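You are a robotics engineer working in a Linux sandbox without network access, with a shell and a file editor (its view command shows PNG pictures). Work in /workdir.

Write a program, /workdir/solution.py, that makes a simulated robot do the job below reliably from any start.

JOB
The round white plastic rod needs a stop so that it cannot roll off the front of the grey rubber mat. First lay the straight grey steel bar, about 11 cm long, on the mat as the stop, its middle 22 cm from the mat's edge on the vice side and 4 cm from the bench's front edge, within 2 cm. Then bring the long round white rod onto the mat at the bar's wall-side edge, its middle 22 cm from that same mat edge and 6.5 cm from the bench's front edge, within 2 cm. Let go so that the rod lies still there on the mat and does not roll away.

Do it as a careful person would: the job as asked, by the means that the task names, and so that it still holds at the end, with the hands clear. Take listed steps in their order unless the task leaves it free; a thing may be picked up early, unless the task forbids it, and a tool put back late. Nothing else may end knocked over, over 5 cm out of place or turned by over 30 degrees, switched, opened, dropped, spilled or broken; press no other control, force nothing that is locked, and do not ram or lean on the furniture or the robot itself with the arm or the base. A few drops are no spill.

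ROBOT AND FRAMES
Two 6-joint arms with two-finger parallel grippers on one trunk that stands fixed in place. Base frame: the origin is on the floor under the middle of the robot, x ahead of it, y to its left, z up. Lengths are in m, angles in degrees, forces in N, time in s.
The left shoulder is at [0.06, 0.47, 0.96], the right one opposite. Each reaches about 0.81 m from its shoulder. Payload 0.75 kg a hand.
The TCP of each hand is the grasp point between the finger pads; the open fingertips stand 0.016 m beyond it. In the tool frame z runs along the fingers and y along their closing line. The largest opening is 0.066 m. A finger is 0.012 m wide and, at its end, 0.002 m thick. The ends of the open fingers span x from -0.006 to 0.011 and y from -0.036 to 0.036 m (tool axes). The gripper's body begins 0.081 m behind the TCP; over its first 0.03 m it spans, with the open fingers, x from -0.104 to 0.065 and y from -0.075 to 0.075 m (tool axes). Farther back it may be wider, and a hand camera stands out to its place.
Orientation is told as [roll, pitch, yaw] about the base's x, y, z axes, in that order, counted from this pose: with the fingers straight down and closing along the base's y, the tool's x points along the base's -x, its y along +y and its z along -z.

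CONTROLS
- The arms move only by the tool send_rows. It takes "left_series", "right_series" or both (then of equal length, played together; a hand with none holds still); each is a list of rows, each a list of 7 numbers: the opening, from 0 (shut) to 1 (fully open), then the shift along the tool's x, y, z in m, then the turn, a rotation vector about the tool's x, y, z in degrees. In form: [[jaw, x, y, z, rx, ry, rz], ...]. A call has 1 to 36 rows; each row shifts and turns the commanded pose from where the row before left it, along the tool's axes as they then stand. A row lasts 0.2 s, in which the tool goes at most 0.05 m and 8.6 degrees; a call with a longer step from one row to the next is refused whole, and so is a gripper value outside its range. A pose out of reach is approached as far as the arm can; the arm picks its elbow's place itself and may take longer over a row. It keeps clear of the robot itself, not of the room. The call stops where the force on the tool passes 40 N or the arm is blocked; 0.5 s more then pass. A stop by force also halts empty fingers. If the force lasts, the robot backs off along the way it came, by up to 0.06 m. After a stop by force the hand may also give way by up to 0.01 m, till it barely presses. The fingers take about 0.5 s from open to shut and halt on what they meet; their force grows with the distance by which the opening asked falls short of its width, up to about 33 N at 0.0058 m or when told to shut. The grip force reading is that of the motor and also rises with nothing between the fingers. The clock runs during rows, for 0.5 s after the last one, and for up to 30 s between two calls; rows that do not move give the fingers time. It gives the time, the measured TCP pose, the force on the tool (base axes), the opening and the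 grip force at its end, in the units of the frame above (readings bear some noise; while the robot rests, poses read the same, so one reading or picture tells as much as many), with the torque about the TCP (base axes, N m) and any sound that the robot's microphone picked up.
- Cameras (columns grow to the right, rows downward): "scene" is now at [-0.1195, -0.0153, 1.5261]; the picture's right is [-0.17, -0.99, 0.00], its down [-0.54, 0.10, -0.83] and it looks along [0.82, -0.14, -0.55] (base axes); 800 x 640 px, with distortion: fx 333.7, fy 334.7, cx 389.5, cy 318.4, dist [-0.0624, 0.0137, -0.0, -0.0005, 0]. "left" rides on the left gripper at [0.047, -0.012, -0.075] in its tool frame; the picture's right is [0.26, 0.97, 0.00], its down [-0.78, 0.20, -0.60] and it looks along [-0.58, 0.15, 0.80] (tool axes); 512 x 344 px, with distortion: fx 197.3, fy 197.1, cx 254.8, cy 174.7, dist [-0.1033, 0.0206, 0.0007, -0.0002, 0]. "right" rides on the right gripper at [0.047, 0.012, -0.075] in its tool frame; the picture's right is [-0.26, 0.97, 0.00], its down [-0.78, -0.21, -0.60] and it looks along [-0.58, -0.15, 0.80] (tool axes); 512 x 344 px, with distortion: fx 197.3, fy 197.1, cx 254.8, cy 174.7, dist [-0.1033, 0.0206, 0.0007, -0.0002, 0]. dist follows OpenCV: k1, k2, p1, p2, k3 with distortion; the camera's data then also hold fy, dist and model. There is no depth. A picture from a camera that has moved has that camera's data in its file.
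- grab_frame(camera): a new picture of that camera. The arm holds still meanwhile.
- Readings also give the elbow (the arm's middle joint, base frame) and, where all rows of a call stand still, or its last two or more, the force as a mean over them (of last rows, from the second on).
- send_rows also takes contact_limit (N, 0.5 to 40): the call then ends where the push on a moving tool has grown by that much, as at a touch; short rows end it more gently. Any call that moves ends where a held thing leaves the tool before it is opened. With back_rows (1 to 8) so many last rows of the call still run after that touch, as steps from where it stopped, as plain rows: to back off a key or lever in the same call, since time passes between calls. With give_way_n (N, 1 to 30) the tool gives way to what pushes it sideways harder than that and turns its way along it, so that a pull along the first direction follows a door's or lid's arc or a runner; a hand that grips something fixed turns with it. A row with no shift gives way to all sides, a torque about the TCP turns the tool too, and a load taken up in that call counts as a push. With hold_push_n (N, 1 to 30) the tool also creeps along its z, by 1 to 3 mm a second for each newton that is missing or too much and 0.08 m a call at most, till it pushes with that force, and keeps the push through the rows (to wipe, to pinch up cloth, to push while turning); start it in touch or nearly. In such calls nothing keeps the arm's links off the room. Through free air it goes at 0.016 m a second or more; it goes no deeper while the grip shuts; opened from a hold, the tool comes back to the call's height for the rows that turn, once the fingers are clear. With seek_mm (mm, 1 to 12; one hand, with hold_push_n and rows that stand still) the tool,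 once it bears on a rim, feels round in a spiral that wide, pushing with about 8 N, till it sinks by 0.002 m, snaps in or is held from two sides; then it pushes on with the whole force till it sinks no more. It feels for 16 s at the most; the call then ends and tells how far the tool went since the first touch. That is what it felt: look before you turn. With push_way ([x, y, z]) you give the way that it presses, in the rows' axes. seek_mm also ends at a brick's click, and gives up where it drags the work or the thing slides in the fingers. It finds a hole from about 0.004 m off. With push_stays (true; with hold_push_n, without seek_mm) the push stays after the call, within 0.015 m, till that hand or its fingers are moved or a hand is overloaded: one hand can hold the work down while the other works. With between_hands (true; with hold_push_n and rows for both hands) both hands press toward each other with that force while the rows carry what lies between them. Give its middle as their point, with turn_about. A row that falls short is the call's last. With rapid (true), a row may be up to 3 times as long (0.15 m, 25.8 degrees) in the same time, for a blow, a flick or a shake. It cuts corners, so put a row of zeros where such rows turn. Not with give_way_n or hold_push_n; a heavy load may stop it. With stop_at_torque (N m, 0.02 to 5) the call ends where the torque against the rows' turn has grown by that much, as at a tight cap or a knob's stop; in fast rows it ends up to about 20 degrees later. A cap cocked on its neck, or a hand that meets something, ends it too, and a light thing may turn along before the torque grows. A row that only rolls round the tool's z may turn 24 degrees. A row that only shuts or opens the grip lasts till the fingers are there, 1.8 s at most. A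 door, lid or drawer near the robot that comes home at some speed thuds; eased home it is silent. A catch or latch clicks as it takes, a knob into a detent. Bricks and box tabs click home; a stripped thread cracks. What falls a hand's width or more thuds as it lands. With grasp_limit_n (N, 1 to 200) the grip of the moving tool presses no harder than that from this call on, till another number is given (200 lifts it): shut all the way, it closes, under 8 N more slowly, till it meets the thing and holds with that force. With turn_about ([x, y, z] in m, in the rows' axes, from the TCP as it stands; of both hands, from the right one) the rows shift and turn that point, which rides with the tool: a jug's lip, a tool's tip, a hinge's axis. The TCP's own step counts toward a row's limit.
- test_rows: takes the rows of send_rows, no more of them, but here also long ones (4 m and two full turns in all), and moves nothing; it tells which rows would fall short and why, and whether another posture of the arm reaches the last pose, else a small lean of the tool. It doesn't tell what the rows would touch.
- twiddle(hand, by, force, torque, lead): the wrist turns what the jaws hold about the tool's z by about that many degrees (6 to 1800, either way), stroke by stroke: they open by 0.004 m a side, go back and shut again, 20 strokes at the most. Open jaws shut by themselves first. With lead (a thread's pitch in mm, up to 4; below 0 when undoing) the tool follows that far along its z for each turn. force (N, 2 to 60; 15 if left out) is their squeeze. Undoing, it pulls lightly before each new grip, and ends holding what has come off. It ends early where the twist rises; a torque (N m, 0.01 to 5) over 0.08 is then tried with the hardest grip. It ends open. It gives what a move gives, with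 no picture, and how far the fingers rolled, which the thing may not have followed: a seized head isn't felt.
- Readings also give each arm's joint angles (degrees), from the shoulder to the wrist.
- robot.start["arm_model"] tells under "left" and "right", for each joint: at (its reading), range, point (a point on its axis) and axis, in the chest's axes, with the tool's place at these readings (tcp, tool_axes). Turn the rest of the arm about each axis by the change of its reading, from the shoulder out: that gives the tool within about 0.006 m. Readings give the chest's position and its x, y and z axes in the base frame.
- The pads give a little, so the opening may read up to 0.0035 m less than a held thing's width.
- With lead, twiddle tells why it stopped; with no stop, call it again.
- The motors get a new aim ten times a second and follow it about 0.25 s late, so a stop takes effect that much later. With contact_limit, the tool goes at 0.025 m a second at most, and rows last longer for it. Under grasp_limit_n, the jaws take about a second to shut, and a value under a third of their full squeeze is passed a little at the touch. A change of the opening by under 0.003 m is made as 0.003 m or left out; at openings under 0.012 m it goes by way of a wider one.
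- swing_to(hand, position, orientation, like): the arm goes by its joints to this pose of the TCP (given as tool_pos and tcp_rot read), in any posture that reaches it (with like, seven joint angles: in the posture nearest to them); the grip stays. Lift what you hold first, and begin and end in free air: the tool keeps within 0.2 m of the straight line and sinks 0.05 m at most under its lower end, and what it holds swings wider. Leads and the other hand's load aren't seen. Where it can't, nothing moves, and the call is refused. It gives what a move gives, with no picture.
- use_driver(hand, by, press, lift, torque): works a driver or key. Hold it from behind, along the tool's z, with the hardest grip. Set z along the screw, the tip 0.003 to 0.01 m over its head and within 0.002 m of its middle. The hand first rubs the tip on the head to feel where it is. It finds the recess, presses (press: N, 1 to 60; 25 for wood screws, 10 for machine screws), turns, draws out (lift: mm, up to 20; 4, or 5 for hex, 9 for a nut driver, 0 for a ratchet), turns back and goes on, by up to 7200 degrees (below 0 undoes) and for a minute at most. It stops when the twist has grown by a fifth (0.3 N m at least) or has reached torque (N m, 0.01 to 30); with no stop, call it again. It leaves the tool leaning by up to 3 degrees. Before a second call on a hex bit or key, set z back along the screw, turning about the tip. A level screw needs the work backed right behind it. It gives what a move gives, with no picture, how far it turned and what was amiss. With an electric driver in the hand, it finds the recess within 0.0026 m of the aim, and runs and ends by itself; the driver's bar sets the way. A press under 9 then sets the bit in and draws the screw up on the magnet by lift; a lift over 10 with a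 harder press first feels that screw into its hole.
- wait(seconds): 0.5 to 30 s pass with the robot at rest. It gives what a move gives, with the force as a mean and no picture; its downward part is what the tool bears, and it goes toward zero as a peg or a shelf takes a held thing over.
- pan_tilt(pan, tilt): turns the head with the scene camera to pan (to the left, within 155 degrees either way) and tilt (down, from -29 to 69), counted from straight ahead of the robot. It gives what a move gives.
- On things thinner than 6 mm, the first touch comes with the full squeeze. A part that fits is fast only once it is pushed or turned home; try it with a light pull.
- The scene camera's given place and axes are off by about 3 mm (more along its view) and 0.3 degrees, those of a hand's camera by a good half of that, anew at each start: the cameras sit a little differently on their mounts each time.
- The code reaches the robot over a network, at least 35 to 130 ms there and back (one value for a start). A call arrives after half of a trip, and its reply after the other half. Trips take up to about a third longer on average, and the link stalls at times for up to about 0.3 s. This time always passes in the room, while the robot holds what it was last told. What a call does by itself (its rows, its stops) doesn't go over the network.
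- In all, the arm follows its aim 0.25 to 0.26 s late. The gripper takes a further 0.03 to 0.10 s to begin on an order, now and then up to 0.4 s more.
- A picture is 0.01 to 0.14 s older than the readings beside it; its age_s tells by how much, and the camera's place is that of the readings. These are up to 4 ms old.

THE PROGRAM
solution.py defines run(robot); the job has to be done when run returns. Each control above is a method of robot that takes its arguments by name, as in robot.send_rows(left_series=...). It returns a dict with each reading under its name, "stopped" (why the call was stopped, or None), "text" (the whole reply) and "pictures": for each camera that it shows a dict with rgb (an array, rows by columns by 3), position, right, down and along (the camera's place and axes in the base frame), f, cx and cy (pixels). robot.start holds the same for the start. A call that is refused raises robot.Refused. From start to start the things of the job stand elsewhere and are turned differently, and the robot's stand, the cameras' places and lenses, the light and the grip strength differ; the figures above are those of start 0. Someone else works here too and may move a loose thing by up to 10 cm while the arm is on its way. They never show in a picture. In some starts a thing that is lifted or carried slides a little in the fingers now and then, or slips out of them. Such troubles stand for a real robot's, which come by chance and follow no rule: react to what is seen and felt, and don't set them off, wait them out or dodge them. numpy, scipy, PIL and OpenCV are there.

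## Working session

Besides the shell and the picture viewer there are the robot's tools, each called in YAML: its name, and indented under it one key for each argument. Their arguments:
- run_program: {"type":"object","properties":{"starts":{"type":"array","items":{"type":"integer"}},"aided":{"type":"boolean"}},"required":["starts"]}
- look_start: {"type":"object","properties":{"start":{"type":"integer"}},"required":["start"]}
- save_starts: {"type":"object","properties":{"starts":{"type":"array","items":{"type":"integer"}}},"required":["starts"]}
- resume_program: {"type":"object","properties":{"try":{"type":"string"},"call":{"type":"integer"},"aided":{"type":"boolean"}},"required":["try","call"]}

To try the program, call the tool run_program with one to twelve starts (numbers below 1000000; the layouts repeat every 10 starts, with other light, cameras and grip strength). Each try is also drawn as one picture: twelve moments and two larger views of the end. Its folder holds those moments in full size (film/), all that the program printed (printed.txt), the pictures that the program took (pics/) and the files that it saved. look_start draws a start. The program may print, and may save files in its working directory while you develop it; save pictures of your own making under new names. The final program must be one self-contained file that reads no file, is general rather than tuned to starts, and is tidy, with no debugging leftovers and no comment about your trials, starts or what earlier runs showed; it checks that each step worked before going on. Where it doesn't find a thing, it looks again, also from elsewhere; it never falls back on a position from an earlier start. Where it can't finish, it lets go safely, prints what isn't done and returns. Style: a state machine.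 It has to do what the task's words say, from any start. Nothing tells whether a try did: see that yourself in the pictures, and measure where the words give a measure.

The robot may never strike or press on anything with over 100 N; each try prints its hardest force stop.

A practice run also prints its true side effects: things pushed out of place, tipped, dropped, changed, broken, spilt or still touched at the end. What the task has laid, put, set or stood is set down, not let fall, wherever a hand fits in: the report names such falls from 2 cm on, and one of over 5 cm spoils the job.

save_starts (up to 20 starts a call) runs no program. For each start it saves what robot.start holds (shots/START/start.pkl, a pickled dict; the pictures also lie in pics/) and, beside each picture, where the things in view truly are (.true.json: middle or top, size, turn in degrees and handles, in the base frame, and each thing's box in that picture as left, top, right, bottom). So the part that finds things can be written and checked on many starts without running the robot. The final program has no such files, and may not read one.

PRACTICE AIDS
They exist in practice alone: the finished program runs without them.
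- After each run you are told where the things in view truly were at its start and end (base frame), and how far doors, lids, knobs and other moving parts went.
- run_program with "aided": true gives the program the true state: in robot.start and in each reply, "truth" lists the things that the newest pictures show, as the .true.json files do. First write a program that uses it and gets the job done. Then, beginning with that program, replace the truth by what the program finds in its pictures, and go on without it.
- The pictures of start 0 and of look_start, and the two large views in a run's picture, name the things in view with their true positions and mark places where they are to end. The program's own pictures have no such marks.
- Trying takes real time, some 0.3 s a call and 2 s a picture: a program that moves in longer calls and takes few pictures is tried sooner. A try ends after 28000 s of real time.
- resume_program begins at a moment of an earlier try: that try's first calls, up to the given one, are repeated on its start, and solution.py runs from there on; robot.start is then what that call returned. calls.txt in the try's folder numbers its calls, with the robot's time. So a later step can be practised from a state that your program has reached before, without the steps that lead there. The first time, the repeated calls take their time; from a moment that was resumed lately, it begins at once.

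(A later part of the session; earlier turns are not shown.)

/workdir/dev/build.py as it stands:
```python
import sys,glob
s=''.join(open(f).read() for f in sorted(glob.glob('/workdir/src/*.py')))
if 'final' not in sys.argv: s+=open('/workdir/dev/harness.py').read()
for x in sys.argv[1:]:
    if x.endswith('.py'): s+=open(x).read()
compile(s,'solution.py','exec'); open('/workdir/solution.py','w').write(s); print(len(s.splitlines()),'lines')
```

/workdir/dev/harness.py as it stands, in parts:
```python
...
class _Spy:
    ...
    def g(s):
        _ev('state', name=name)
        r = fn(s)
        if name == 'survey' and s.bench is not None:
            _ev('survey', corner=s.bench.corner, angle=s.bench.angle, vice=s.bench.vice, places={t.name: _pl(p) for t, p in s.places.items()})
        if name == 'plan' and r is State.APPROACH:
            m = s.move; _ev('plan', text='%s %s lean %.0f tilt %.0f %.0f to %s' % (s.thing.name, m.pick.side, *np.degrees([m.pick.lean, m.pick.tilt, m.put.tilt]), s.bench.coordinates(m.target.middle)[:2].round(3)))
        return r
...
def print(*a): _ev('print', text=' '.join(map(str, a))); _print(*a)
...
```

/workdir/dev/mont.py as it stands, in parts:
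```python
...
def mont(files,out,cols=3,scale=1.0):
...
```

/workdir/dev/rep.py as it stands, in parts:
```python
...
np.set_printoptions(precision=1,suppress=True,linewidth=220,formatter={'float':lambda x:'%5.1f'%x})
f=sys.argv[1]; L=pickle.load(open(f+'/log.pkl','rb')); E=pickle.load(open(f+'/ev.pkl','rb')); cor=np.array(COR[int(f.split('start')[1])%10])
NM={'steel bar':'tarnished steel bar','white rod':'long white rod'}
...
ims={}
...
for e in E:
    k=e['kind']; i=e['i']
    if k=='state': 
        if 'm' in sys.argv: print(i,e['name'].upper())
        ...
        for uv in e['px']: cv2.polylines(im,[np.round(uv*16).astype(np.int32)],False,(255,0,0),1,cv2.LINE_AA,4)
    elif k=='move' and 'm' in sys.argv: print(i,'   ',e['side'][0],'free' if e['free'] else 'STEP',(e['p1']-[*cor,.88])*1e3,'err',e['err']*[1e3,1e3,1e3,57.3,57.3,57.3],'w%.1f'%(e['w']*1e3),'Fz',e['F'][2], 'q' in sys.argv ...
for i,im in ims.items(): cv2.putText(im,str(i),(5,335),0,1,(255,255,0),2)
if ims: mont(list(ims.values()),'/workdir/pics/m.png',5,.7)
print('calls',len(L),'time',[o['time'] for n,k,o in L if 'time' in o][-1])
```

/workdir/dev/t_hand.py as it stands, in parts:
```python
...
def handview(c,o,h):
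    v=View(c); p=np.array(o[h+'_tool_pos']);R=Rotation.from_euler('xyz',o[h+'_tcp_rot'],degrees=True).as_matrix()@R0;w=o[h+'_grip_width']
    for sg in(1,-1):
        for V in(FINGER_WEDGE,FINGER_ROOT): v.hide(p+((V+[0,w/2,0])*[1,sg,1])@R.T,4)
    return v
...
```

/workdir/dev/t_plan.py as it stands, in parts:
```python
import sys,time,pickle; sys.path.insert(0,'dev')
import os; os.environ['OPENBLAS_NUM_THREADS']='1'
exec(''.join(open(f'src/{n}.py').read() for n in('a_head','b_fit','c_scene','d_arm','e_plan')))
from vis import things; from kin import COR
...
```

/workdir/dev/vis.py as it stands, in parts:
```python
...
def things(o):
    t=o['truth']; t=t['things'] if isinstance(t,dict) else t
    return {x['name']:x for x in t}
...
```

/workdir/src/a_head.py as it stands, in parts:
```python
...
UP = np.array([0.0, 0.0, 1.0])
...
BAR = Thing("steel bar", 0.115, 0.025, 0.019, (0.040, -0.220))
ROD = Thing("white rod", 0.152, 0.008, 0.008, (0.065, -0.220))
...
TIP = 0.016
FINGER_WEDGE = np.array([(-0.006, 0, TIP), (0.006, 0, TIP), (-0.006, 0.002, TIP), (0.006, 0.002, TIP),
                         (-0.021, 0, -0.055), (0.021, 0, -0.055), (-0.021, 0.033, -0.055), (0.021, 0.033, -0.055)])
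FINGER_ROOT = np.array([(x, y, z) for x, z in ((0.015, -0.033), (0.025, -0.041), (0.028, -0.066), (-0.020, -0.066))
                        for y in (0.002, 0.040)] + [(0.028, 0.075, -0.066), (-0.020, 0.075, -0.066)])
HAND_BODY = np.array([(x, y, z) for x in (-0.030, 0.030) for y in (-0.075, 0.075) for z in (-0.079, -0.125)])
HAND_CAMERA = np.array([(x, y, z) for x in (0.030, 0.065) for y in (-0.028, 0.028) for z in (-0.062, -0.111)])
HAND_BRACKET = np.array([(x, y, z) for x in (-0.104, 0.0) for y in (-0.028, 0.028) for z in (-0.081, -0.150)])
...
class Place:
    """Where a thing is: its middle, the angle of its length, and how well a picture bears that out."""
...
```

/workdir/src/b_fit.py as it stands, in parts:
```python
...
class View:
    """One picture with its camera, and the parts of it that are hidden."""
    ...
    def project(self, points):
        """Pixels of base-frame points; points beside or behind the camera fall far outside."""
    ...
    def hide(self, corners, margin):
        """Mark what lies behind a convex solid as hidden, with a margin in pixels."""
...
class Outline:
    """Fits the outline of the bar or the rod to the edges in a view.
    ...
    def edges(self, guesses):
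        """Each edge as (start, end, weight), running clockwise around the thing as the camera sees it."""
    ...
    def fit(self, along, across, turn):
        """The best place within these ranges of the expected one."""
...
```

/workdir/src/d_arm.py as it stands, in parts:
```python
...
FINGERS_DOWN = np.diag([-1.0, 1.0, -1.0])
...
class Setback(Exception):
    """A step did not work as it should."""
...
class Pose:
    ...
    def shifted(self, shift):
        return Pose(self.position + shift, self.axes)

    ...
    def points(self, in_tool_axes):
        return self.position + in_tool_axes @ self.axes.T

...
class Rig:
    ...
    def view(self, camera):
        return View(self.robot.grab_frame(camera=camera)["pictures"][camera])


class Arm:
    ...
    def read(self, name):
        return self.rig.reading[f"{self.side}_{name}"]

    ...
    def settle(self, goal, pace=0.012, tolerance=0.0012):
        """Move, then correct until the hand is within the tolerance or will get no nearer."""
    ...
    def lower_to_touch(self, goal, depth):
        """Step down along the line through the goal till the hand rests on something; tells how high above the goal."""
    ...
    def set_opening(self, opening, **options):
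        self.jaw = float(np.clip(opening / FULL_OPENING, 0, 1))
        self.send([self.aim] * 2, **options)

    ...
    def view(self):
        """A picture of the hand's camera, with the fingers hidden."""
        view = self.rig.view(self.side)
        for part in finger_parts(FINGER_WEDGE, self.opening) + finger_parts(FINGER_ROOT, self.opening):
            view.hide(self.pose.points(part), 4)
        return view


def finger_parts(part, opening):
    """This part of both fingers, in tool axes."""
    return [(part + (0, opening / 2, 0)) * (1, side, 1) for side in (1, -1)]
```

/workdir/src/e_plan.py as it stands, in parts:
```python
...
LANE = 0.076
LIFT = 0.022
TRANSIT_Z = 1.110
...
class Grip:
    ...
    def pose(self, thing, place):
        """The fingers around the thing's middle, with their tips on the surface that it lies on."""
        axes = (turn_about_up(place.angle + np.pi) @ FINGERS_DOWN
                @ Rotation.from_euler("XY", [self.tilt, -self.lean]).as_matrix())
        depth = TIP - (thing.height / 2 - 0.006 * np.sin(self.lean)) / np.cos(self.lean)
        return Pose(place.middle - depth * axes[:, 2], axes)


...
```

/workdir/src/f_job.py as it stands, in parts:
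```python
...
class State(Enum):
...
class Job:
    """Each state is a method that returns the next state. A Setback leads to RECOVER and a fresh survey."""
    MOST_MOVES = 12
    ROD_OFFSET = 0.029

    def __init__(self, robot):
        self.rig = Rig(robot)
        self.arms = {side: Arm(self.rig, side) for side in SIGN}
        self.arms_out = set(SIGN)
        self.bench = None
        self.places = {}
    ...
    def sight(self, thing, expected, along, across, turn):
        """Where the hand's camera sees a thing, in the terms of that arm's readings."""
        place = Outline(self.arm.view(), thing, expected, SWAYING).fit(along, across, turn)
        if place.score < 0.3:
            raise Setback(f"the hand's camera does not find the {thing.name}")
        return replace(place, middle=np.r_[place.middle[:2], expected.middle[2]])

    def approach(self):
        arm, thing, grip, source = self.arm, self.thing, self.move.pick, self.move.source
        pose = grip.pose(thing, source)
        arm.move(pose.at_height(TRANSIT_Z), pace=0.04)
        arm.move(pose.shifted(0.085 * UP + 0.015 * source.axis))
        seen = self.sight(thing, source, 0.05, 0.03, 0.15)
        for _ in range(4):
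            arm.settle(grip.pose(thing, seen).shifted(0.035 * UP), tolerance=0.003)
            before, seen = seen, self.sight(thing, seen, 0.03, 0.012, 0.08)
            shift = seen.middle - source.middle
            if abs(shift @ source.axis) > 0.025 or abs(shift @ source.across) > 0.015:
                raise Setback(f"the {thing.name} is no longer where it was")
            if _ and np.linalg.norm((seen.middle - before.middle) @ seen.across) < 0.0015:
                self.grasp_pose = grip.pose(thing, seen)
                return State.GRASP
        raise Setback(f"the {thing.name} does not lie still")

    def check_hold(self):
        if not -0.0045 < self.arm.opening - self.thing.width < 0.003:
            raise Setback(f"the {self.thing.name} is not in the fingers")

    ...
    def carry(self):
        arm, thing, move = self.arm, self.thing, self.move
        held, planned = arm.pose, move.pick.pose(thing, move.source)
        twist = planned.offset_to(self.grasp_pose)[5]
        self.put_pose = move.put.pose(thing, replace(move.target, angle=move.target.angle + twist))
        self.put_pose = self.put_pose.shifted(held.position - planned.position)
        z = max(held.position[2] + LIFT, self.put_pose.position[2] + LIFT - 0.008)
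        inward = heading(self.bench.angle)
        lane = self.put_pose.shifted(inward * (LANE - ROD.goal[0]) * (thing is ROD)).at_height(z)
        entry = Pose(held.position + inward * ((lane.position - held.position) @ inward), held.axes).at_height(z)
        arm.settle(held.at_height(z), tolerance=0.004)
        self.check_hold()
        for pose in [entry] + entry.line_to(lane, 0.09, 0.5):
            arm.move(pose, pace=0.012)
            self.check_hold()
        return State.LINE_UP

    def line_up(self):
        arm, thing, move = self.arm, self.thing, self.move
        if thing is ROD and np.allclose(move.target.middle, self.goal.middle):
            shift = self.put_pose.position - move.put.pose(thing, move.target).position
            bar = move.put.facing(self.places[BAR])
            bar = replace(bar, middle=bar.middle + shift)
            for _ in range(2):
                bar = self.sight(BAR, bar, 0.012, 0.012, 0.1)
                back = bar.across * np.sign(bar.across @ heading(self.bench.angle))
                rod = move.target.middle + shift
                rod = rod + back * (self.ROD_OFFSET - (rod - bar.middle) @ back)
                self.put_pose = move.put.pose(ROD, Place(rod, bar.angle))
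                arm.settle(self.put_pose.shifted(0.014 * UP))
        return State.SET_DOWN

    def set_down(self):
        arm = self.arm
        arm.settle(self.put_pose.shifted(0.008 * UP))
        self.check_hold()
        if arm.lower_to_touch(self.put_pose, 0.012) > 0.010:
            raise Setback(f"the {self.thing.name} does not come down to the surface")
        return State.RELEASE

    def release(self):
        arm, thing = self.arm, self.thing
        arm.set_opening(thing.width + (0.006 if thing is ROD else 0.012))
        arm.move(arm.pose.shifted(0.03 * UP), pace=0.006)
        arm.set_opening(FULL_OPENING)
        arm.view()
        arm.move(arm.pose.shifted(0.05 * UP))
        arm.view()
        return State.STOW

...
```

View /workdir/pics/m.png

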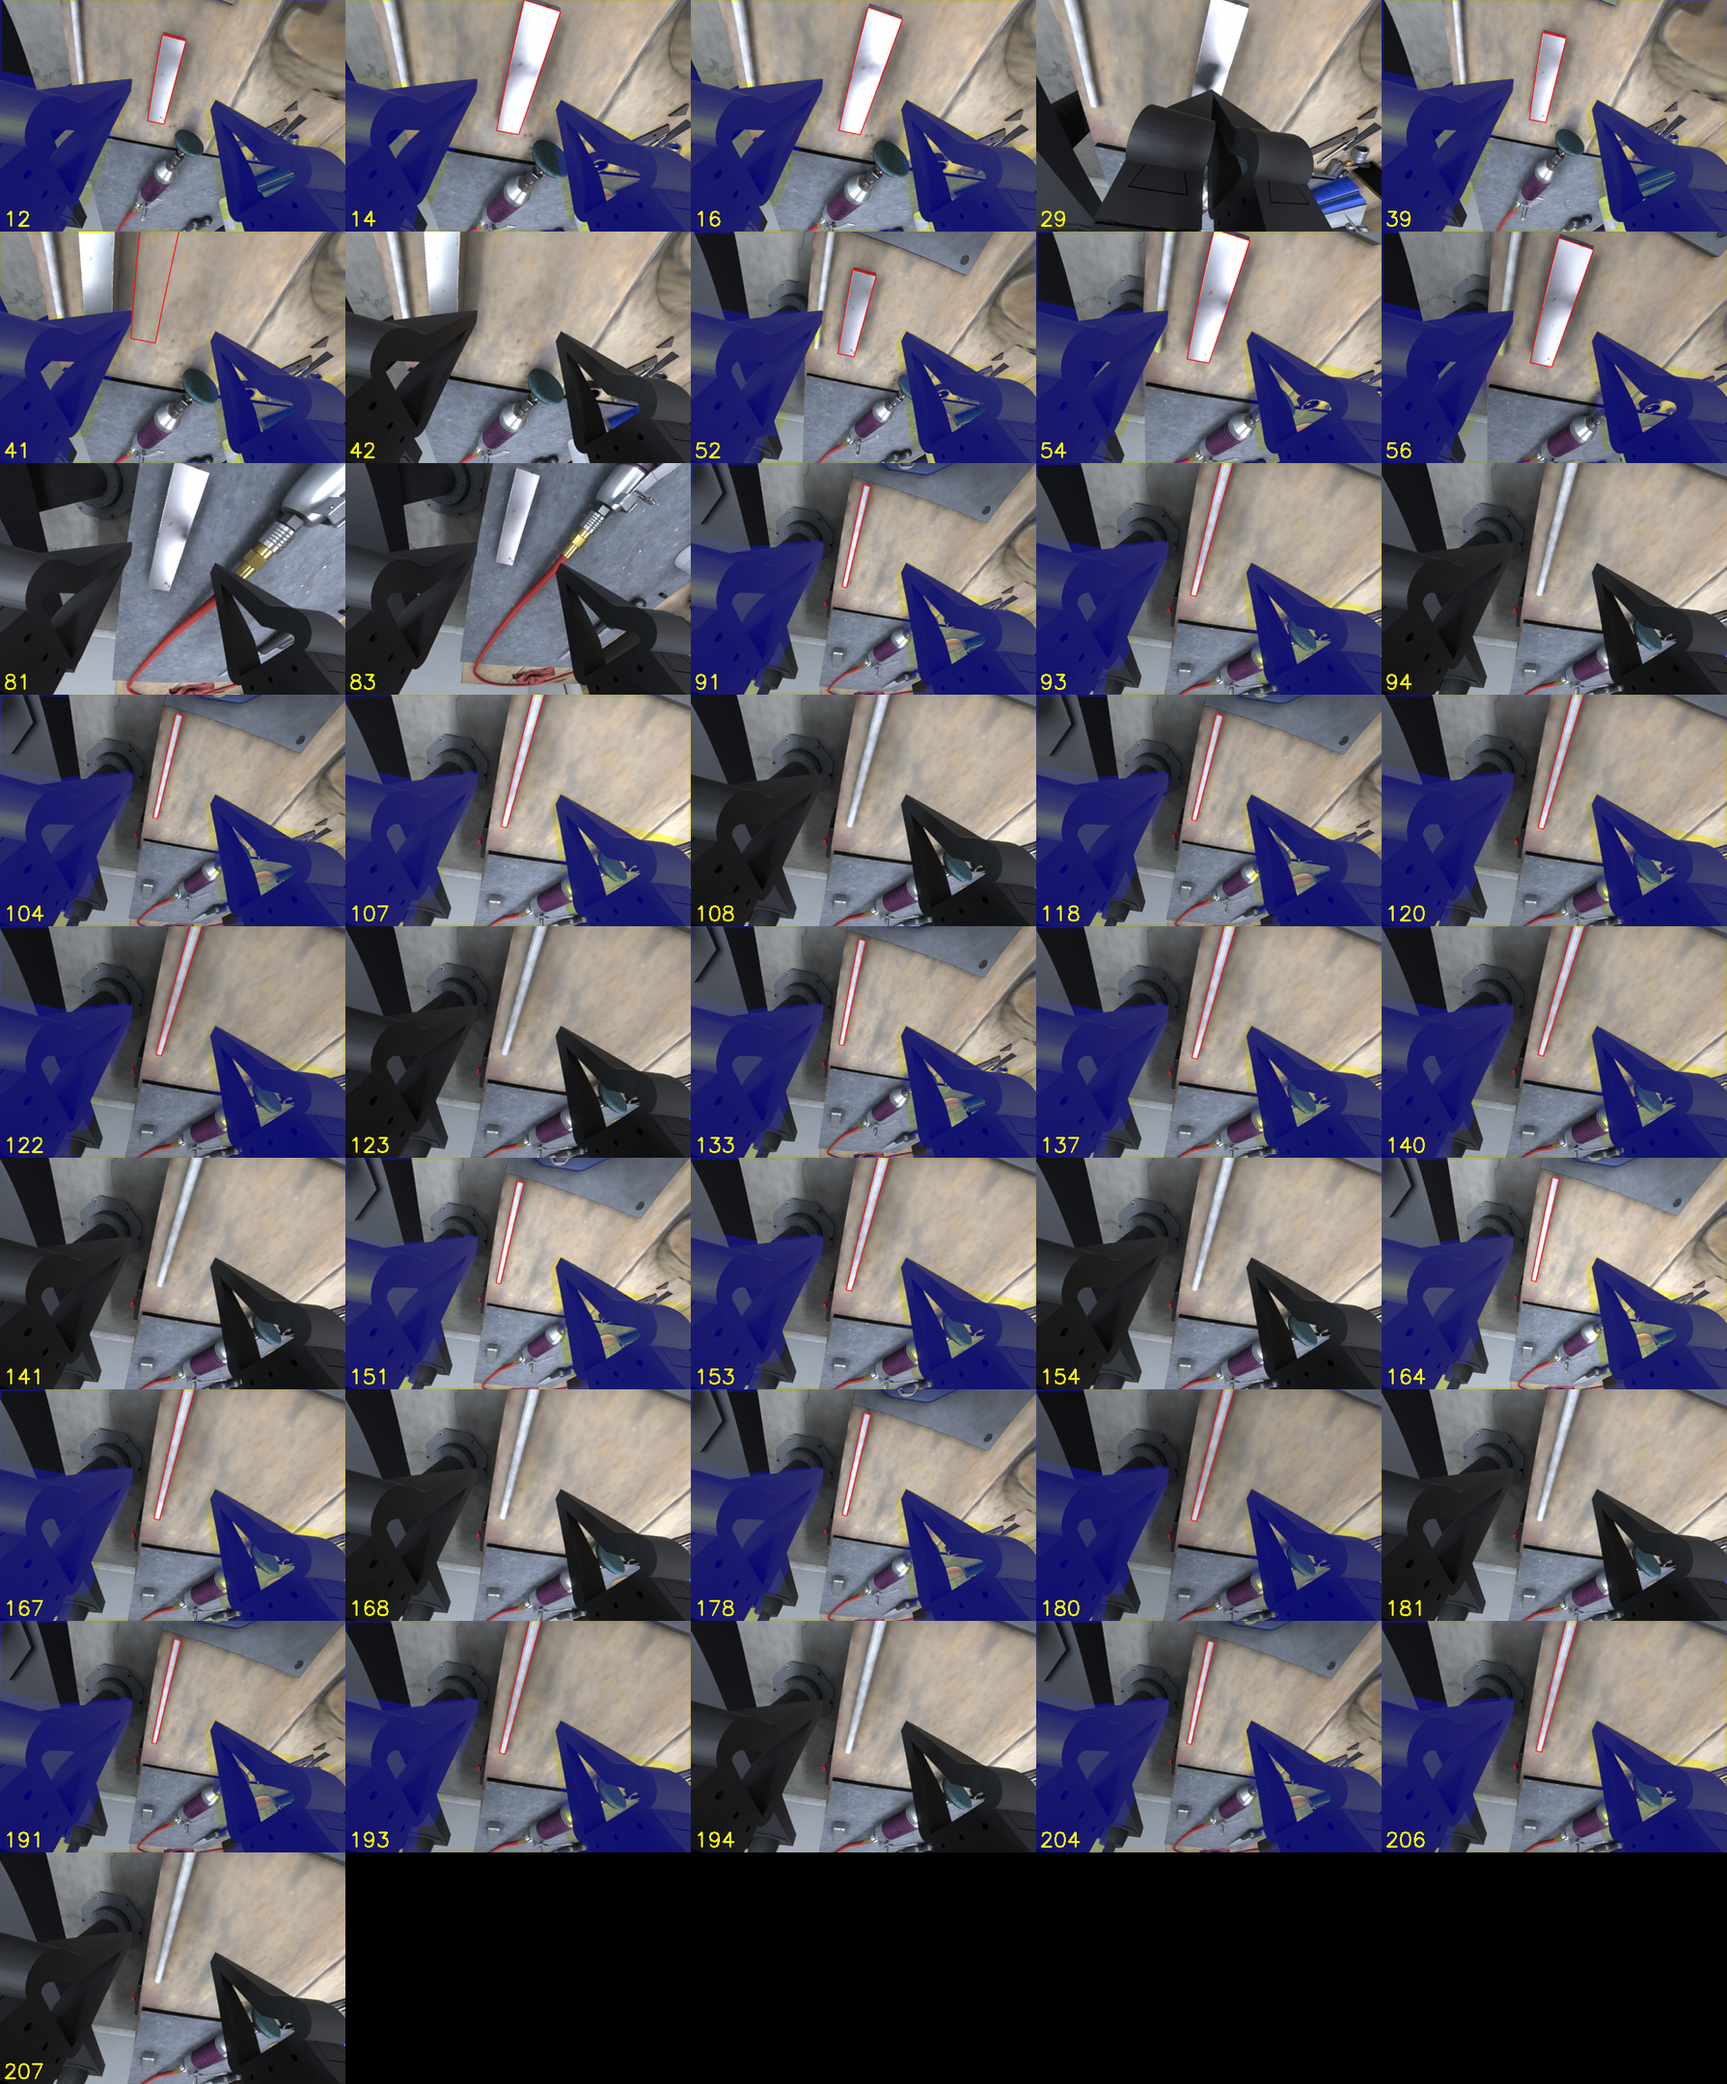

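```bash
cd /workdir && python - <<'E'
s=open('src/f_job.py').read()
a=s.index("        seen = self.sight(thing, source, 0.05"); b=s.index("    def check_hold")
s=s[:a]+'''        first = seen = self.sight(thing, source, 0.05, 0.03, 0.15)
        if np.linalg.norm(first.middle - source.middle) > 0.035:
            raise Setback(f"the {thing.name} is no longer where it was")
        for look in range(4):
            arm.settle(grip.pose(thing, seen).shifted(0.035 * UP), tolerance=0.003)
            before, seen = seen, self.sight(thing, seen, 0.03, 0.012, 0.08)
            along, across = (seen.middle - first.middle) @ np.array([seen.axis, seen.across]).T
            if abs(along) > 0.02 or abs(across) > 0.01:
                raise Setback(f"the {thing.name} is no longer where it was")
            if thing is ROD:
                seen = replace(seen, middle=seen.middle - along * seen.axis)
            if look and abs((seen.middle - before.middle) @ seen.across) < 0.0015:
                self.grasp_pose = grip.pose(thing, seen)
                return State.GRASP
        raise Setback(f"the {thing.name} does not lie still")

'''+s[b:]
s=s.replace('''        arm, thing, move = self.arm, self.thing, self.move
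        if thing is ROD and np.allclose''','''        arm, thing, move = self.arm, self.thing, self.move
        self.rig.view("scene")
        if thing is ROD and np.allclose''')
s=s.replace("arm.settle(self.put_pose.shifted(0.014 * UP))","arm.settle(self.put_pose.shifted(0.016 * UP))")
s=s.replace('''        arm.settle(self.put_pose.shifted(0.008 * UP))
        self.check_hold()
        if arm.lower_to_touch(self.put_pose, 0.012) > 0.010:''','''        arm.settle(self.put_pose.shifted(0.013 * UP))
        self.check_hold()
        if arm.lower_to_touch(self.put_pose, 0.012) > 0.012:''')
s=s.replace('''        arm.set_opening(thing.width + (0.006 if thing is ROD else 0.012))
''','''        arm.view()
        arm.set_opening(thing.width + (0.006 if thing is ROD else 0.012))
        arm.view()
''')
s=s.replace("MOST_MOVES = 12","MOST_MOVES = 7")
open('src/f_job.py','w').write(s)
s=open('src/e_plan.py').read()
s=s.replace("LIFT = 0.022","LIFT = 0.027")
open('src/e_plan.py','w').write(s)
s=open('dev/rep.py').read()
s=s.replace("if ims: mont(list(ims.values()),'/workdir/pics/m.png',5,.7)","lo=[int(a) for a in sys.argv[2:] if a.isdigit()]+[0]\nims=[im for i,im in ims.items() if i>=lo[0]][:15]\nif ims: mont(ims,'/workdir/pics/m.png',5,.7)")
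s=s.replace("    k=e['kind']; i=e['i']\n","    k=e['kind']; i=e['i']; lo=[int(a) for a in sys.argv[2:] if a.isdigit()]\n    if lo and (i<lo[0] or len(lo)>1 and i>lo[1]): continue\n").replace("and 'dq %s lag %s'%(np.degrees(e['q1']-e['q0']),np.degrees(e['l1'])*10) or '')","and 'dq %s lag %s'%(np.degrees(e['q1']-e['q0']),np.degrees(e['l1'])*10) or '')")
open('dev/rep.py','w').write(s)
E
python dev/build.py
```

```text
994 lines
```

run_program:
  starts: [2,3]
  aided: true

```text
start 2: the program ran to its end; ended at 122 s after 84 calls; force stops 0; side effects: none; picture: runs/006_start2/film.png
truly, at the start (base frame, m): tarnished steel bar middle [0.46, 0.351, 0.889], turned -90.0 degrees; rubber bench mat top [0.425, -0.01, 0.888], turned -90.0 degrees; long white rod middle [0.386, 0.403, 0.884], turned -90.0 degrees; aluminium workpiece middle [0.33, 0.585, 1.023], turned -90.0 degrees; air hose middle [0.636, -0.461, 0.905]; vice jaw middle [0.318, 0.588, 0.955], slid to -0.0004 (shut -0.036, open 0.07); vice handle middle [0.224, 0.588, 0.933], turned to -39.4 degrees (shut 0.0, open 360.0); red shop rag middle [0.667, -0.575, 0.891], its own corners [[0.568, -0.574, 0.882], [0.614, -0.6, 0.881], [0.766, -0.657, 0.883], [0.724, -0.462, 0.881]], 52% lying open; fine buffing disc middle [0.535, 0.307, 0.909], turned -12.0 degrees; grinder spindle middle [0.531, 0.286, 0.909], turned to 0.0 degrees (shut 0.0, open 360.0); vice tommy bar middle [0.221, 0.63, 0.882], slid to -0.0 (shut 0.0, open 0.132); throttle lever middle [0.501, 0.151, 0.942], turned to -0.0 degrees (shut 0.0, open 10.0); rag can lid middle [0.65, 0.49, 1.064], turned -90.0 degrees; air die grinder middle [0.502, 0.157, 0.912], turned -12.0 degrees; stainless rag can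 middle [0.65, 0.49, 0.971], turned -90.0 degrees; steel bushing middle [0.625, 0.288, 0.888], turned -90.0 degrees
truly, at the end (base frame, m): tarnished steel bar middle [0.387, 0.043, 0.897], turned -90.0 degrees; rubber bench mat top [0.425, -0.01, 0.888], turned -90.0 degrees; long white rod middle [0.415, 0.041, 0.892], turned -90.0 degrees; aluminium workpiece middle [0.33, 0.585, 1.023], turned -90.0 degrees; vice jaw middle [0.318, 0.588, 0.955], slid to -0.0004 (shut -0.036, open 0.07); vice handle middle [0.224, 0.588, 0.933], turned to -39.4 degrees (shut 0.0, open 360.0); vice tommy bar middle [0.221, 0.63, 0.882], slid to -0.0 (shut 0.0, open 0.132); rag can lid middle [0.65, 0.49, 1.064], turned -90.0 degrees; fine buffing disc middle [0.535, 0.307, 0.909], turned -12.0 degrees; grinder spindle middle [0.531, 0.286, 0.909], turned to 0.0 degrees (shut 0.0, open 360.0); stainless rag can middle [0.65, 0.49, 0.971], turned -90.0 degrees; air hose middle [0.636, -0.461, 0.905]; throttle lever middle [0.501, 0.151, 0.942], turned to -0.0 degrees (shut 0.0, open 10.0); air die grinder middle [0.502, 0.157, 0.912], turned -12.0 degrees; chalk jar lid middle [0.643, 0.621, 0.933], turned -90.0 degrees
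truly, parts that move: vice jaw slides from -36 (shut) to 70 (open) mm: -0.4 at the start, -0.4 to -0.4 on the way, -0.4 at the end; vice handle turns from 0 (shut) to 360 (open) degrees: -39.4 at the start, -39.4 to -39.4 on the way, -39.4 at the end; grinder spindle turns from 0 (shut) to 360 (open) degrees: 0 at the start, 0 to 0 on the way, 0 at the end; vice tommy bar slides from 0 (shut) to 132 (open) mm: -0 at the start, -0 to -0 on the way, -0 at the end; throttle lever turns from 0 (shut) to 10 (open) degrees: -0 at the start, -0 to -0 on the way, -0 at the end; throttle safety catch turns from 0 (shut) to 65 (open) degrees: -0 at the start, -0 to -0 on the way, -0 at the end; coupler locking sleeve slides from 0 (shut) to 5 (open) mm: -0 at the start, -0 to -0 on the way, -0 at the end; lamp power switch turns from -14 (shut) to 14 (open) degrees: 14 at the start, 14 to 14 on the way, 14 at the end
LINE_UP: the hand's camera does not find the steel bar

start 3: the program ran to its end; ended at 136 s after 101 calls; force stops 0; side effects: none; picture: runs/006_start3/film.png
truly, at the start (base frame, m): tarnished steel bar middle [0.402, 0.396, 0.889], turned -90.0 degrees; rubber bench mat top [0.375, 0.04, 0.888], turned -90.0 degrees; long white rod middle [0.319, 0.405, 0.884], turned -90.0 degrees; air hose middle [0.586, -0.411, 0.905]; fine buffing disc middle [0.485, 0.357, 0.909], turned -12.0 degrees; grinder spindle middle [0.481, 0.336, 0.909], turned to 0.0 degrees (shut 0.0, open 360.0); red shop rag middle [0.617, -0.525, 0.891], its own corners [[0.518, -0.524, 0.882], [0.564, -0.55, 0.881], [0.716, -0.607, 0.883], [0.674, -0.412, 0.881]], 52% lying open; throttle lever middle [0.451, 0.201, 0.942], turned to -0.0 degrees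 (shut 0.0, open 10.0); aluminium workpiece middle [0.28, 0.635, 1.023], turned -90.0 degrees; air die grinder middle [0.452, 0.207, 0.912], turned -12.0 degrees; throttle safety catch middle [0.443, 0.163, 0.948], turned to -0.0 degrees (shut 0.0, open 65.0); rag can lid middle [0.599, 0.54, 1.064], turned -90.0 degrees; vice jaw middle [0.268, 0.638, 0.955], slid to -0.0004 (shut -0.036, open 0.07); steel bushing middle [0.575, 0.338, 0.888], turned -90.0 degrees; oil bottle nozzle cap middle [0.643, 0.238, 1.03], turned -90.0 degrees; stainless rag can middle [0.599, 0.54, 0.971], turned -90.0 degrees
truly, at the end (base frame, m): tarnished steel bar middle [0.342, 0.099, 0.897], turned -89.0 degrees; rubber bench mat top [0.375, 0.04, 0.888], turned -90.0 degrees; long white rod middle [0.372, 0.097, 0.892], turned -89.0 degrees; aluminium workpiece middle [0.28, 0.635, 1.023], turned -90.0 degrees; vice jaw middle [0.268, 0.638, 0.955], slid to -0.0004 (shut -0.036, open 0.07); vice handle middle [0.174, 0.638, 0.933], turned to -39.4 degrees (shut 0.0, open 360.0); fine buffing disc middle [0.485, 0.357, 0.909], turned -12.0 degrees; grinder spindle middle [0.481, 0.336, 0.909], turned to 0.0 degrees (shut 0.0, open 360.0); rag can lid middle [0.599, 0.54, 1.064], turned -90.0 degrees; vice tommy bar middle [0.171, 0.68, 0.882], slid to -0.0 (shut 0.0, open 0.132); throttle lever middle [0.451, 0.201, 0.942], turned to -0.0 degrees (shut 0.0, open 10.0); stainless rag can middle [0.599, 0.54, 0.971], turned -90.0 degrees; air die grinder middle [0.452, 0.207, 0.912], turned -12.0 degrees; air hose middle [0.586, -0.411, 0.905]; throttle safety catch middle [0.443, 0.163, 0.948], turned to -0.0 degrees (shut 0.0, open 65.0); steel bushing middle [0.575, 0.338,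 0.888], turned -90.0 degrees
truly, parts that move: grinder spindle turns from 0 (shut) to 360 (open) degrees: 0 at the start, 0 to 0 on the way, 0 at the end; throttle lever turns from 0 (shut) to 10 (open) degrees: -0 at the start, -0 to -0 on the way, -0 at the end; throttle safety catch turns from 0 (shut) to 65 (open) degrees: -0 at the start, -0 to -0 on the way, -0 at the end; vice jaw slides from -36 (shut) to 70 (open) mm: -0.4 at the start, -0.4 to -0.4 on the way, -0.4 at the end; vice handle turns from 0 (shut) to 360 (open) degrees: -39.4 at the start, -39.4 to -39.4 on the way, -39.4 at the end; vice tommy bar slides from 0 (shut) to 132 (open) mm: -0 at the start, -0 to -0 on the way, -0 at the end; coupler locking sleeve slides from 0 (shut) to 5 (open) mm: -0 at the start, -0 to -0 on the way, -0 at the end; lamp power switch turns from -14 (shut) to 14 (open) degrees: 14 at the start, 14 to 14 on the way, 14 at the end
```

```bash
cd /workdir && python dev/rep.py runs/006_start2 m 42; python dev/rep.py runs/006_start3 m 62
```

```text
44     l free [ 39.9 -230.6  78.3] err [  0.9  -1.2  10.3  -0.6  -0.5   0.0] w36.9 Fz -1.6 
47     l free [ 39.9 -230.3 132.7] err [ -0.1   0.5   1.0  -0.4  -0.2  -0.3] w65.7 Fz -8.4 
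48 STOW
49     l free [ 14.8 -197.0 235.8] err [ -0.3   2.0   5.8  -0.5  -0.6   0.3] w65.7 Fz -7.8 
50     l free [-68.0 198.8 261.3] err [  2.0  -1.2   1.1  -0.1   0.3  -0.2] w65.7 Fz 7.3 
51 SURVEY
53   survey [ -2.2 -13.0] | bar [ 35.8 -220.0] -90.2 s1.28 TRUE [ 37.0 -227.0] z897.0 -90.0 | rod [ 39.3 141.6] -90.3 s1.70 TRUE [ 36.0 133.0] z884.0 -90.0
53 PLAN
53   >> white rod left lean 6 tilt 0 0 to [ 0.065 -0.22 ]
53 APPROACH
54     l free [ 38.2 130.5 233.0] err [  1.1   0.6   3.0   0.3  -0.1   0.3] w65.7 Fz -6.6 
55     l free [ 36.5 145.3 102.0] err [ -0.7   0.4   0.5  -0.2  -0.2   0.1] w65.7 Fz 6.5 
56   fit rod 0.63 [  1.1   2.8   1.8  -1.8  -0.8   0.0] at [ 34.3 129.7] -88.5  TRUE [ 36.0 133.0] z884.0 -90.0
57     l free [ 35.5 131.9  51.4] err [  1.3   0.9  -0.1   0.1   0.3  -0.3] w65.7 Fz 6.2 
58   fit rod 0.59 [ -5.4  -0.1   0.2  -4.1  -2.1  -0.1] at [ 34.5 124.3] -88.3  TRUE [ 36.0 133.0] z884.0 -90.0
59     l free [ 33.9 131.2  51.9] err [ -0.4   0.2   0.4  -0.2  -0.2  -0.0] w65.7 Fz -0.3 
60   fit rod 0.58 [ -6.0  -0.1   0.2  -4.3  -2.6  -0.1] at [ 34.6 123.7] -88.1  TRUE [ 36.0 133.0] z884.0 -90.0
60 GRASP
62     l free [ 34.4 130.7  25.1] err [ -0.0  -0.3   0.6   0.1  -0.2   0.0] w24.3 Fz 7.7 
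63     l STEP [ 34.7 130.7  22.0] err [  0.3  -0.3  -0.1   0.1  -0.2  -0.2] w24.3 Fz 7.8 
64     l STEP [ 34.9 130.8  19.4] err [  0.5  -0.2   0.3   0.1  -0.1  -0.2] w24.3 Fz 7.0 
65     l STEP [ 34.3 130.7  16.8] err [ -0.1  -0.3   0.7  -0.2  -0.2   0.1] w24.3 Fz 10.7 
66     l STEP [ 34.6 130.8  16.7] err [  0.2  -0.2   3.6  -0.3  -0.3   0.1] w25.1 Fz 16.8 
67 CARRY
68     l free [ 32.1 131.7  43.2] err [  0.3   0.5  -0.1   0.1  -0.1   0.5] w6.5 Fz -9.6 
69     l free [ 69.3 131.4  43.8] err [  0.0   0.4   0.5  -0.1   0.3  -0.2] w6.5 Fz -1.4 
70     l free [ 68.8  56.9  42.6] err [ -0.1  -1.7  -0.7  -0.3   0.3  -0.2] w6.5 Fz 3.3 
71     l free [ 67.5 -13.4  44.2] err [ -1.0   0.3   0.9  -0.1   0.1  -0.0] w6.5 Fz -1.8 
72     l free [ 67.6 -86.8  43.2] err [ -0.5  -0.7  -0.1  -0.1   0.1   0.0] w6.5 Fz -2.4 
73     l free [ 68.2 -159.3  43.1] err [  0.5  -0.8  -0.2   0.0  -0.2   0.2] w6.5 Fz 3.8 
74     l free [ 66.8 -230.3  43.5] err [ -0.5   0.5   0.2   0.1  -0.1  -0.2] w6.5 Fz -3.9 
74 LINE_UP
76   fit bar 0.28 [  5.4  -9.2   1.8  -0.6   0.1  -0.1] at [ 37.4 -226.3] -88.4  TRUE [ 37.0 -227.0] z897.0 -90.0
76   >> LINE_UP: the hand's camera does not find the steel bar
76 RECOVER
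79     l free [ 67.3 -230.5  82.4] err [  0.4  -0.1  -1.1   0.1   0.0  -0.1] w16.3 Fz -6.7 
79 STOW
80     l free [ 26.2 -183.5 232.7] err [ -0.0  -0.3   2.7  -0.2  -0.0  -0.1] w16.3 Fz -8.4 
81     l free [-68.0 197.9 262.2] err [  2.0  -2.1   2.0  -0.1  -1.4   0.0] w66.1 Fz 6.6 
82 SURVEY
84   survey [ -2.1 -13.0] | bar [ 37.0 -220.0] -90.2 s1.26 TRUE [ 37.0 -227.0] z897.0 -90.0 | rod [ 67.4 -221.4] -90.1 s1.73 TRUE [ 65.0 -229.0] z892.0 -90.0
84 PLAN
calls 85 time 121.5
62     l free [ 22.0  95.3  23.9] err [  0.3  -0.5  -0.1  -0.0  -0.2   0.0] w23.9 Fz 6.6 
63     l STEP [ 21.5  95.4  21.1] err [ -0.2  -0.4   0.2  -0.1  -0.3   0.0] w23.9 Fz 5.8 
64     l STEP [ 21.7  95.7  18.0] err [  0.0  -0.1   0.1  -0.1  -0.3   0.0] w23.9 Fz 7.5 
65     l STEP [ 21.9  95.7  16.1] err [  0.2  -0.1   1.2  -0.2  -0.3   0.0] w23.7 Fz 6.5 
66     l STEP [ 22.1  95.6  16.0] err [  0.4  -0.2   4.1  -0.0  -0.4   0.1] w23.3 Fz 16.3 
67 CARRY
68     l free [ 23.5  95.5  42.0] err [ -0.9  -0.2  -0.8   0.1   0.3   0.1] w6.7 Fz -9.3 
69     l free [ 78.3  97.0  42.0] err [ -0.3   1.2  -0.8   0.1   0.2   0.1] w6.7 Fz -3.1 
70     l free [ 79.6  16.4  43.0] err [  0.8  -0.7   0.2   0.1   0.1   0.0] w6.7 Fz 1.3 
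71     l free [ 79.0 -60.3  43.1] err [  0.0   1.3   0.3  -0.3  -0.2   0.0] w6.7 Fz -3.0 
72     l free [ 78.7 -140.2  42.5] err [ -0.5   0.1  -0.3  -0.2  -0.1   0.1] w6.7 Fz -2.7 
73     l free [ 79.4 -217.6  41.9] err [  0.1   1.4  -0.9   0.1   0.1   0.1] w6.7 Fz -3.6 
73 LINE_UP
75   fit bar 0.35 [-13.4   2.6  -1.4  -3.1   0.6   1.9] at [ 43.8 -228.1] -91.2  TRUE [ 42.0 -221.0] z897.0 -90.0
76     l free [ 72.6 -219.3  39.9] err [ -0.4  -0.2   0.1   0.2   0.1  -0.2] w6.7 Fz 0.1 
77   fit bar 0.33 [  2.7  -0.1   0.0  -1.7   0.4  -0.6] at [ 44.0 -225.4] -91.2  TRUE [ 42.0 -221.0] z897.0 -90.0
78     l free [ 73.0 -219.6  39.2] err [ -0.1  -0.5  -0.6  -0.1  -0.2   0.0] w6.7 Fz 0.2 
78 SET_DOWN
79     l free [ 73.2 -217.6  33.4] err [  0.1   1.5  -3.4   0.4   0.1  -0.1] w6.7 Fz 6.2 
80     l free [ 74.4 -219.4  39.7] err [  1.3  -0.3   2.9  -0.0  -0.1   0.4] w6.7 Fz -8.6 
81     l free [ 72.8 -220.7  40.8] err [ -0.3  -1.6   4.0  -0.4   0.0   0.1] w6.7 Fz 0.7 
82     l free [ 72.2 -218.8  35.1] err [ -0.9   0.3  -1.7   0.3  -0.0  -0.4] w6.7 Fz 5.1 
83     l STEP [ 72.3 -220.3  31.6] err [ -0.8  -1.2  -0.5  -0.2   0.3   0.2] w6.7 Fz 5.4 
84     l STEP [ 72.6 -219.8  27.8] err [ -0.5  -0.7  -1.3  -0.2   0.0   0.2] w6.7 Fz 4.4 
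85     l STEP [ 72.5 -219.5  27.3] err [ -0.6  -0.4   1.2  -0.1   0.0   0.2] w6.7 Fz 4.4 
86     l STEP [ 72.8 -219.6  24.2] err [ -0.3  -0.5   1.1  -0.2  -0.1   0.0] w6.7 Fz 7.7 
87     l STEP [ 73.1 -219.8  22.3] err [ -0.0  -0.7   2.2  -0.3  -0.1   0.0] w6.7 Fz 6.7 
88     l STEP [ 73.3 -219.9  22.0] err [  0.2  -0.8   4.9  -0.5  -0.3   0.1] w6.5 Fz 12.4 
88 RELEASE
92     l free [ 72.5 -219.5  51.6] err [  0.4   0.8  -0.6  -0.0   0.0  -0.5] w13.7 Fz -9.4 
95     l free [ 72.8 -219.2 103.9] err [ -0.4   0.1   0.6   0.0   0.1  -0.0] w65.5 Fz -7.0 
96 STOW
97     l free [ 70.7 -217.6 230.5] err [ -0.5  -0.3   0.5  -0.1  -0.1  -0.1] w65.5 Fz -17.0 
98     l free [-20.5 149.8 260.8] err [ -0.3  -0.3   0.9  -0.2  -0.1  -0.3] w65.5 Fz 5.9 
99 SURVEY
101   survey [  4.2 -10.0] | bar [ 42.1 -215.8] -89.6 s1.16 TRUE [ 42.0 -221.0] z897.0 -89.0 | rod [ 77.4 -216.0] -88.9 s1.77 TRUE [ 72.0 -223.0] z892.0 -89.0
101 PLAN
calls 102 time 136.3
```

View /workdir/pics/m.png

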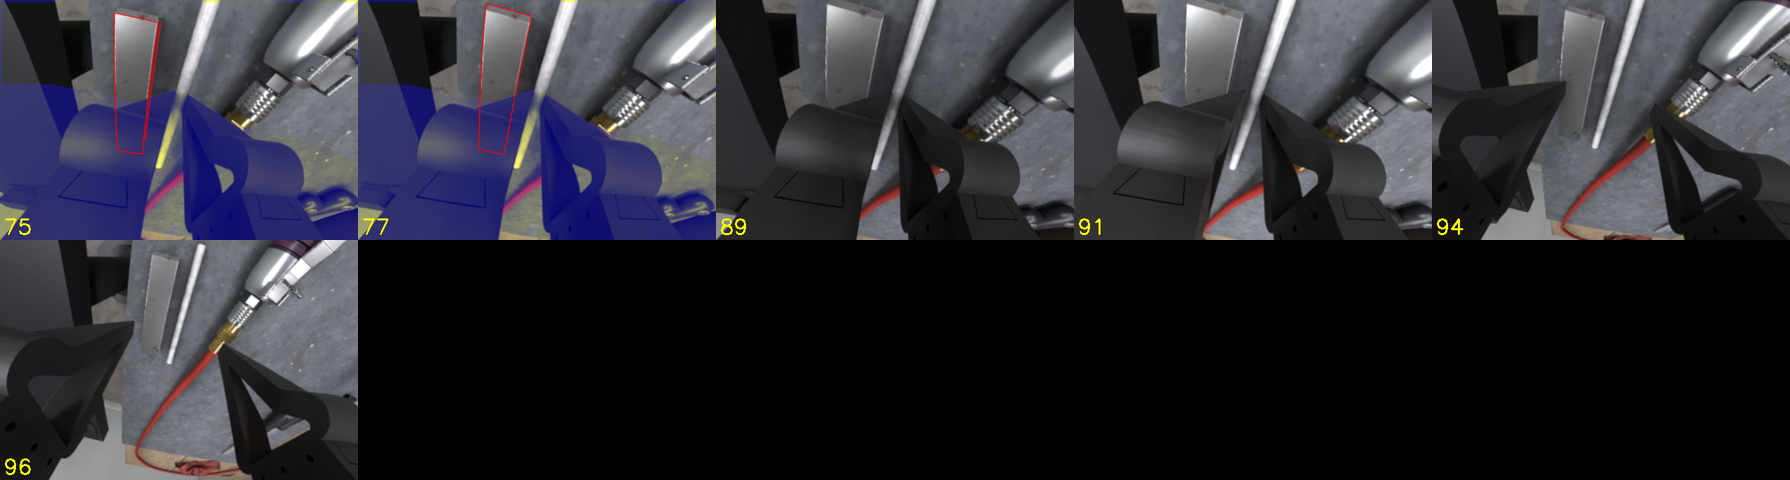

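```bash
cd /workdir
cat > dev/t_held.py <<'E'
import sys,time,pickle; sys.path.insert(0,'dev')
import os; os.environ['OPENBLAS_NUM_THREADS']='1'
exec(''.join(open(f'src/{n}.py').read() for n in('a_head','b_fit','c_scene','d_arm','e_plan')))
from vis import things; from kin import COR; from mont import mont
np.set_printoptions(precision=1,suppress=True,linewidth=200)
ims=[]
for f in sys.argv[1:]:
    L=pickle.load(open(f+'/log.pkl','rb')); E=pickle.load(open(f+'/ev.pkl','rb')); cor=np.array(COR[int(f.split('start')[1])%10])
    for e in E:
        if e['kind']=='plan': th=BAR if 'bar' in e['text'] else ROD; h='left' if 'left' in e['text'] else 'right'
        if e['kind']=='survey': c=e['corner']
        if e['kind']=='state' and e['name']=='line_up':
            o=L[e['i']][2]; g=L[e['i']+1][2]; v=View(g['pictures']['scene'])
            P=Pose(np.array(o[h+'_tool_pos']),Rotation.from_euler('xyz',o[h+'_tcp_rot'],degrees=True).as_matrix()@FINGERS_DOWN); w=o[h+'_grip_width']
            for part in finger_parts(FINGER_WEDGE,w)+finger_parts(FINGER_ROOT,w)+[HAND_BODY,HAND_CAMERA,HAND_BRACKET]: v.hide(P.points(part),2)
            ex=Place(P.points(np.array([0,0,TIP-th.height/2])),np.pi/2); O=Outline(v,th,ex,(.002,.03,.01)); p=O.fit(.04,.015,.06)
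            t=things(g).get('tarnished steel bar' if th is BAR else 'long white rod')
            print(f,th.name,'%.2f'%p.score,(p.middle-c)[:2]*1e3,O.guess*[1e3,1e3,57,1e3,57,57],t and (np.array(t['centre'][:2])-cor)*1e3)
            im=g['pictures']['scene']['rgb'].copy(); im[v.clear==0,2]=140; x,y=v.project(ex.middle).astype(int); S=4
            im=cv2.resize(im,None,fx=S,fy=S,interpolation=cv2.INTER_CUBIC)
            for a,b,_ in O.edges(O.guess[None]): cv2.polylines(im,[np.round(((v.project(np.linspace(a[0],b[0],5))+.5)*S-.5)*16).astype(np.int32)],False,(255,0,0),1,cv2.LINE_AA,4)
            ims.append(im[(y-50)*S:(y+25)*S,(x-55)*S:(x+55)*S])
mont(ims,'pics/m.png',4,1)
E
python dev/t_held.py runs/006_start2 runs/006_start3
```

```text
runs/006_start2 steel bar 0.35 [  29.  -219.2] [-3.7  9.2  2.3 -0.2 -0.2  0. ] [  35. -226.]
runs/006_start2 white rod 0.55 [  65.3 -222.1] [-3.6  3.8  0.  -0.1 -0.1 -0. ] [  65. -229.]
runs/006_start3 steel bar 0.22 [  42.6 -214.6] [-0.  -6.  -0.5  0.   0.1  0. ] [  41. -220.]
runs/006_start3 white rod 0.52 [  82.1 -213.5] [-5.9 -7.  -2.4  0.2 -0.4 -0. ] [  78. -220.]
```

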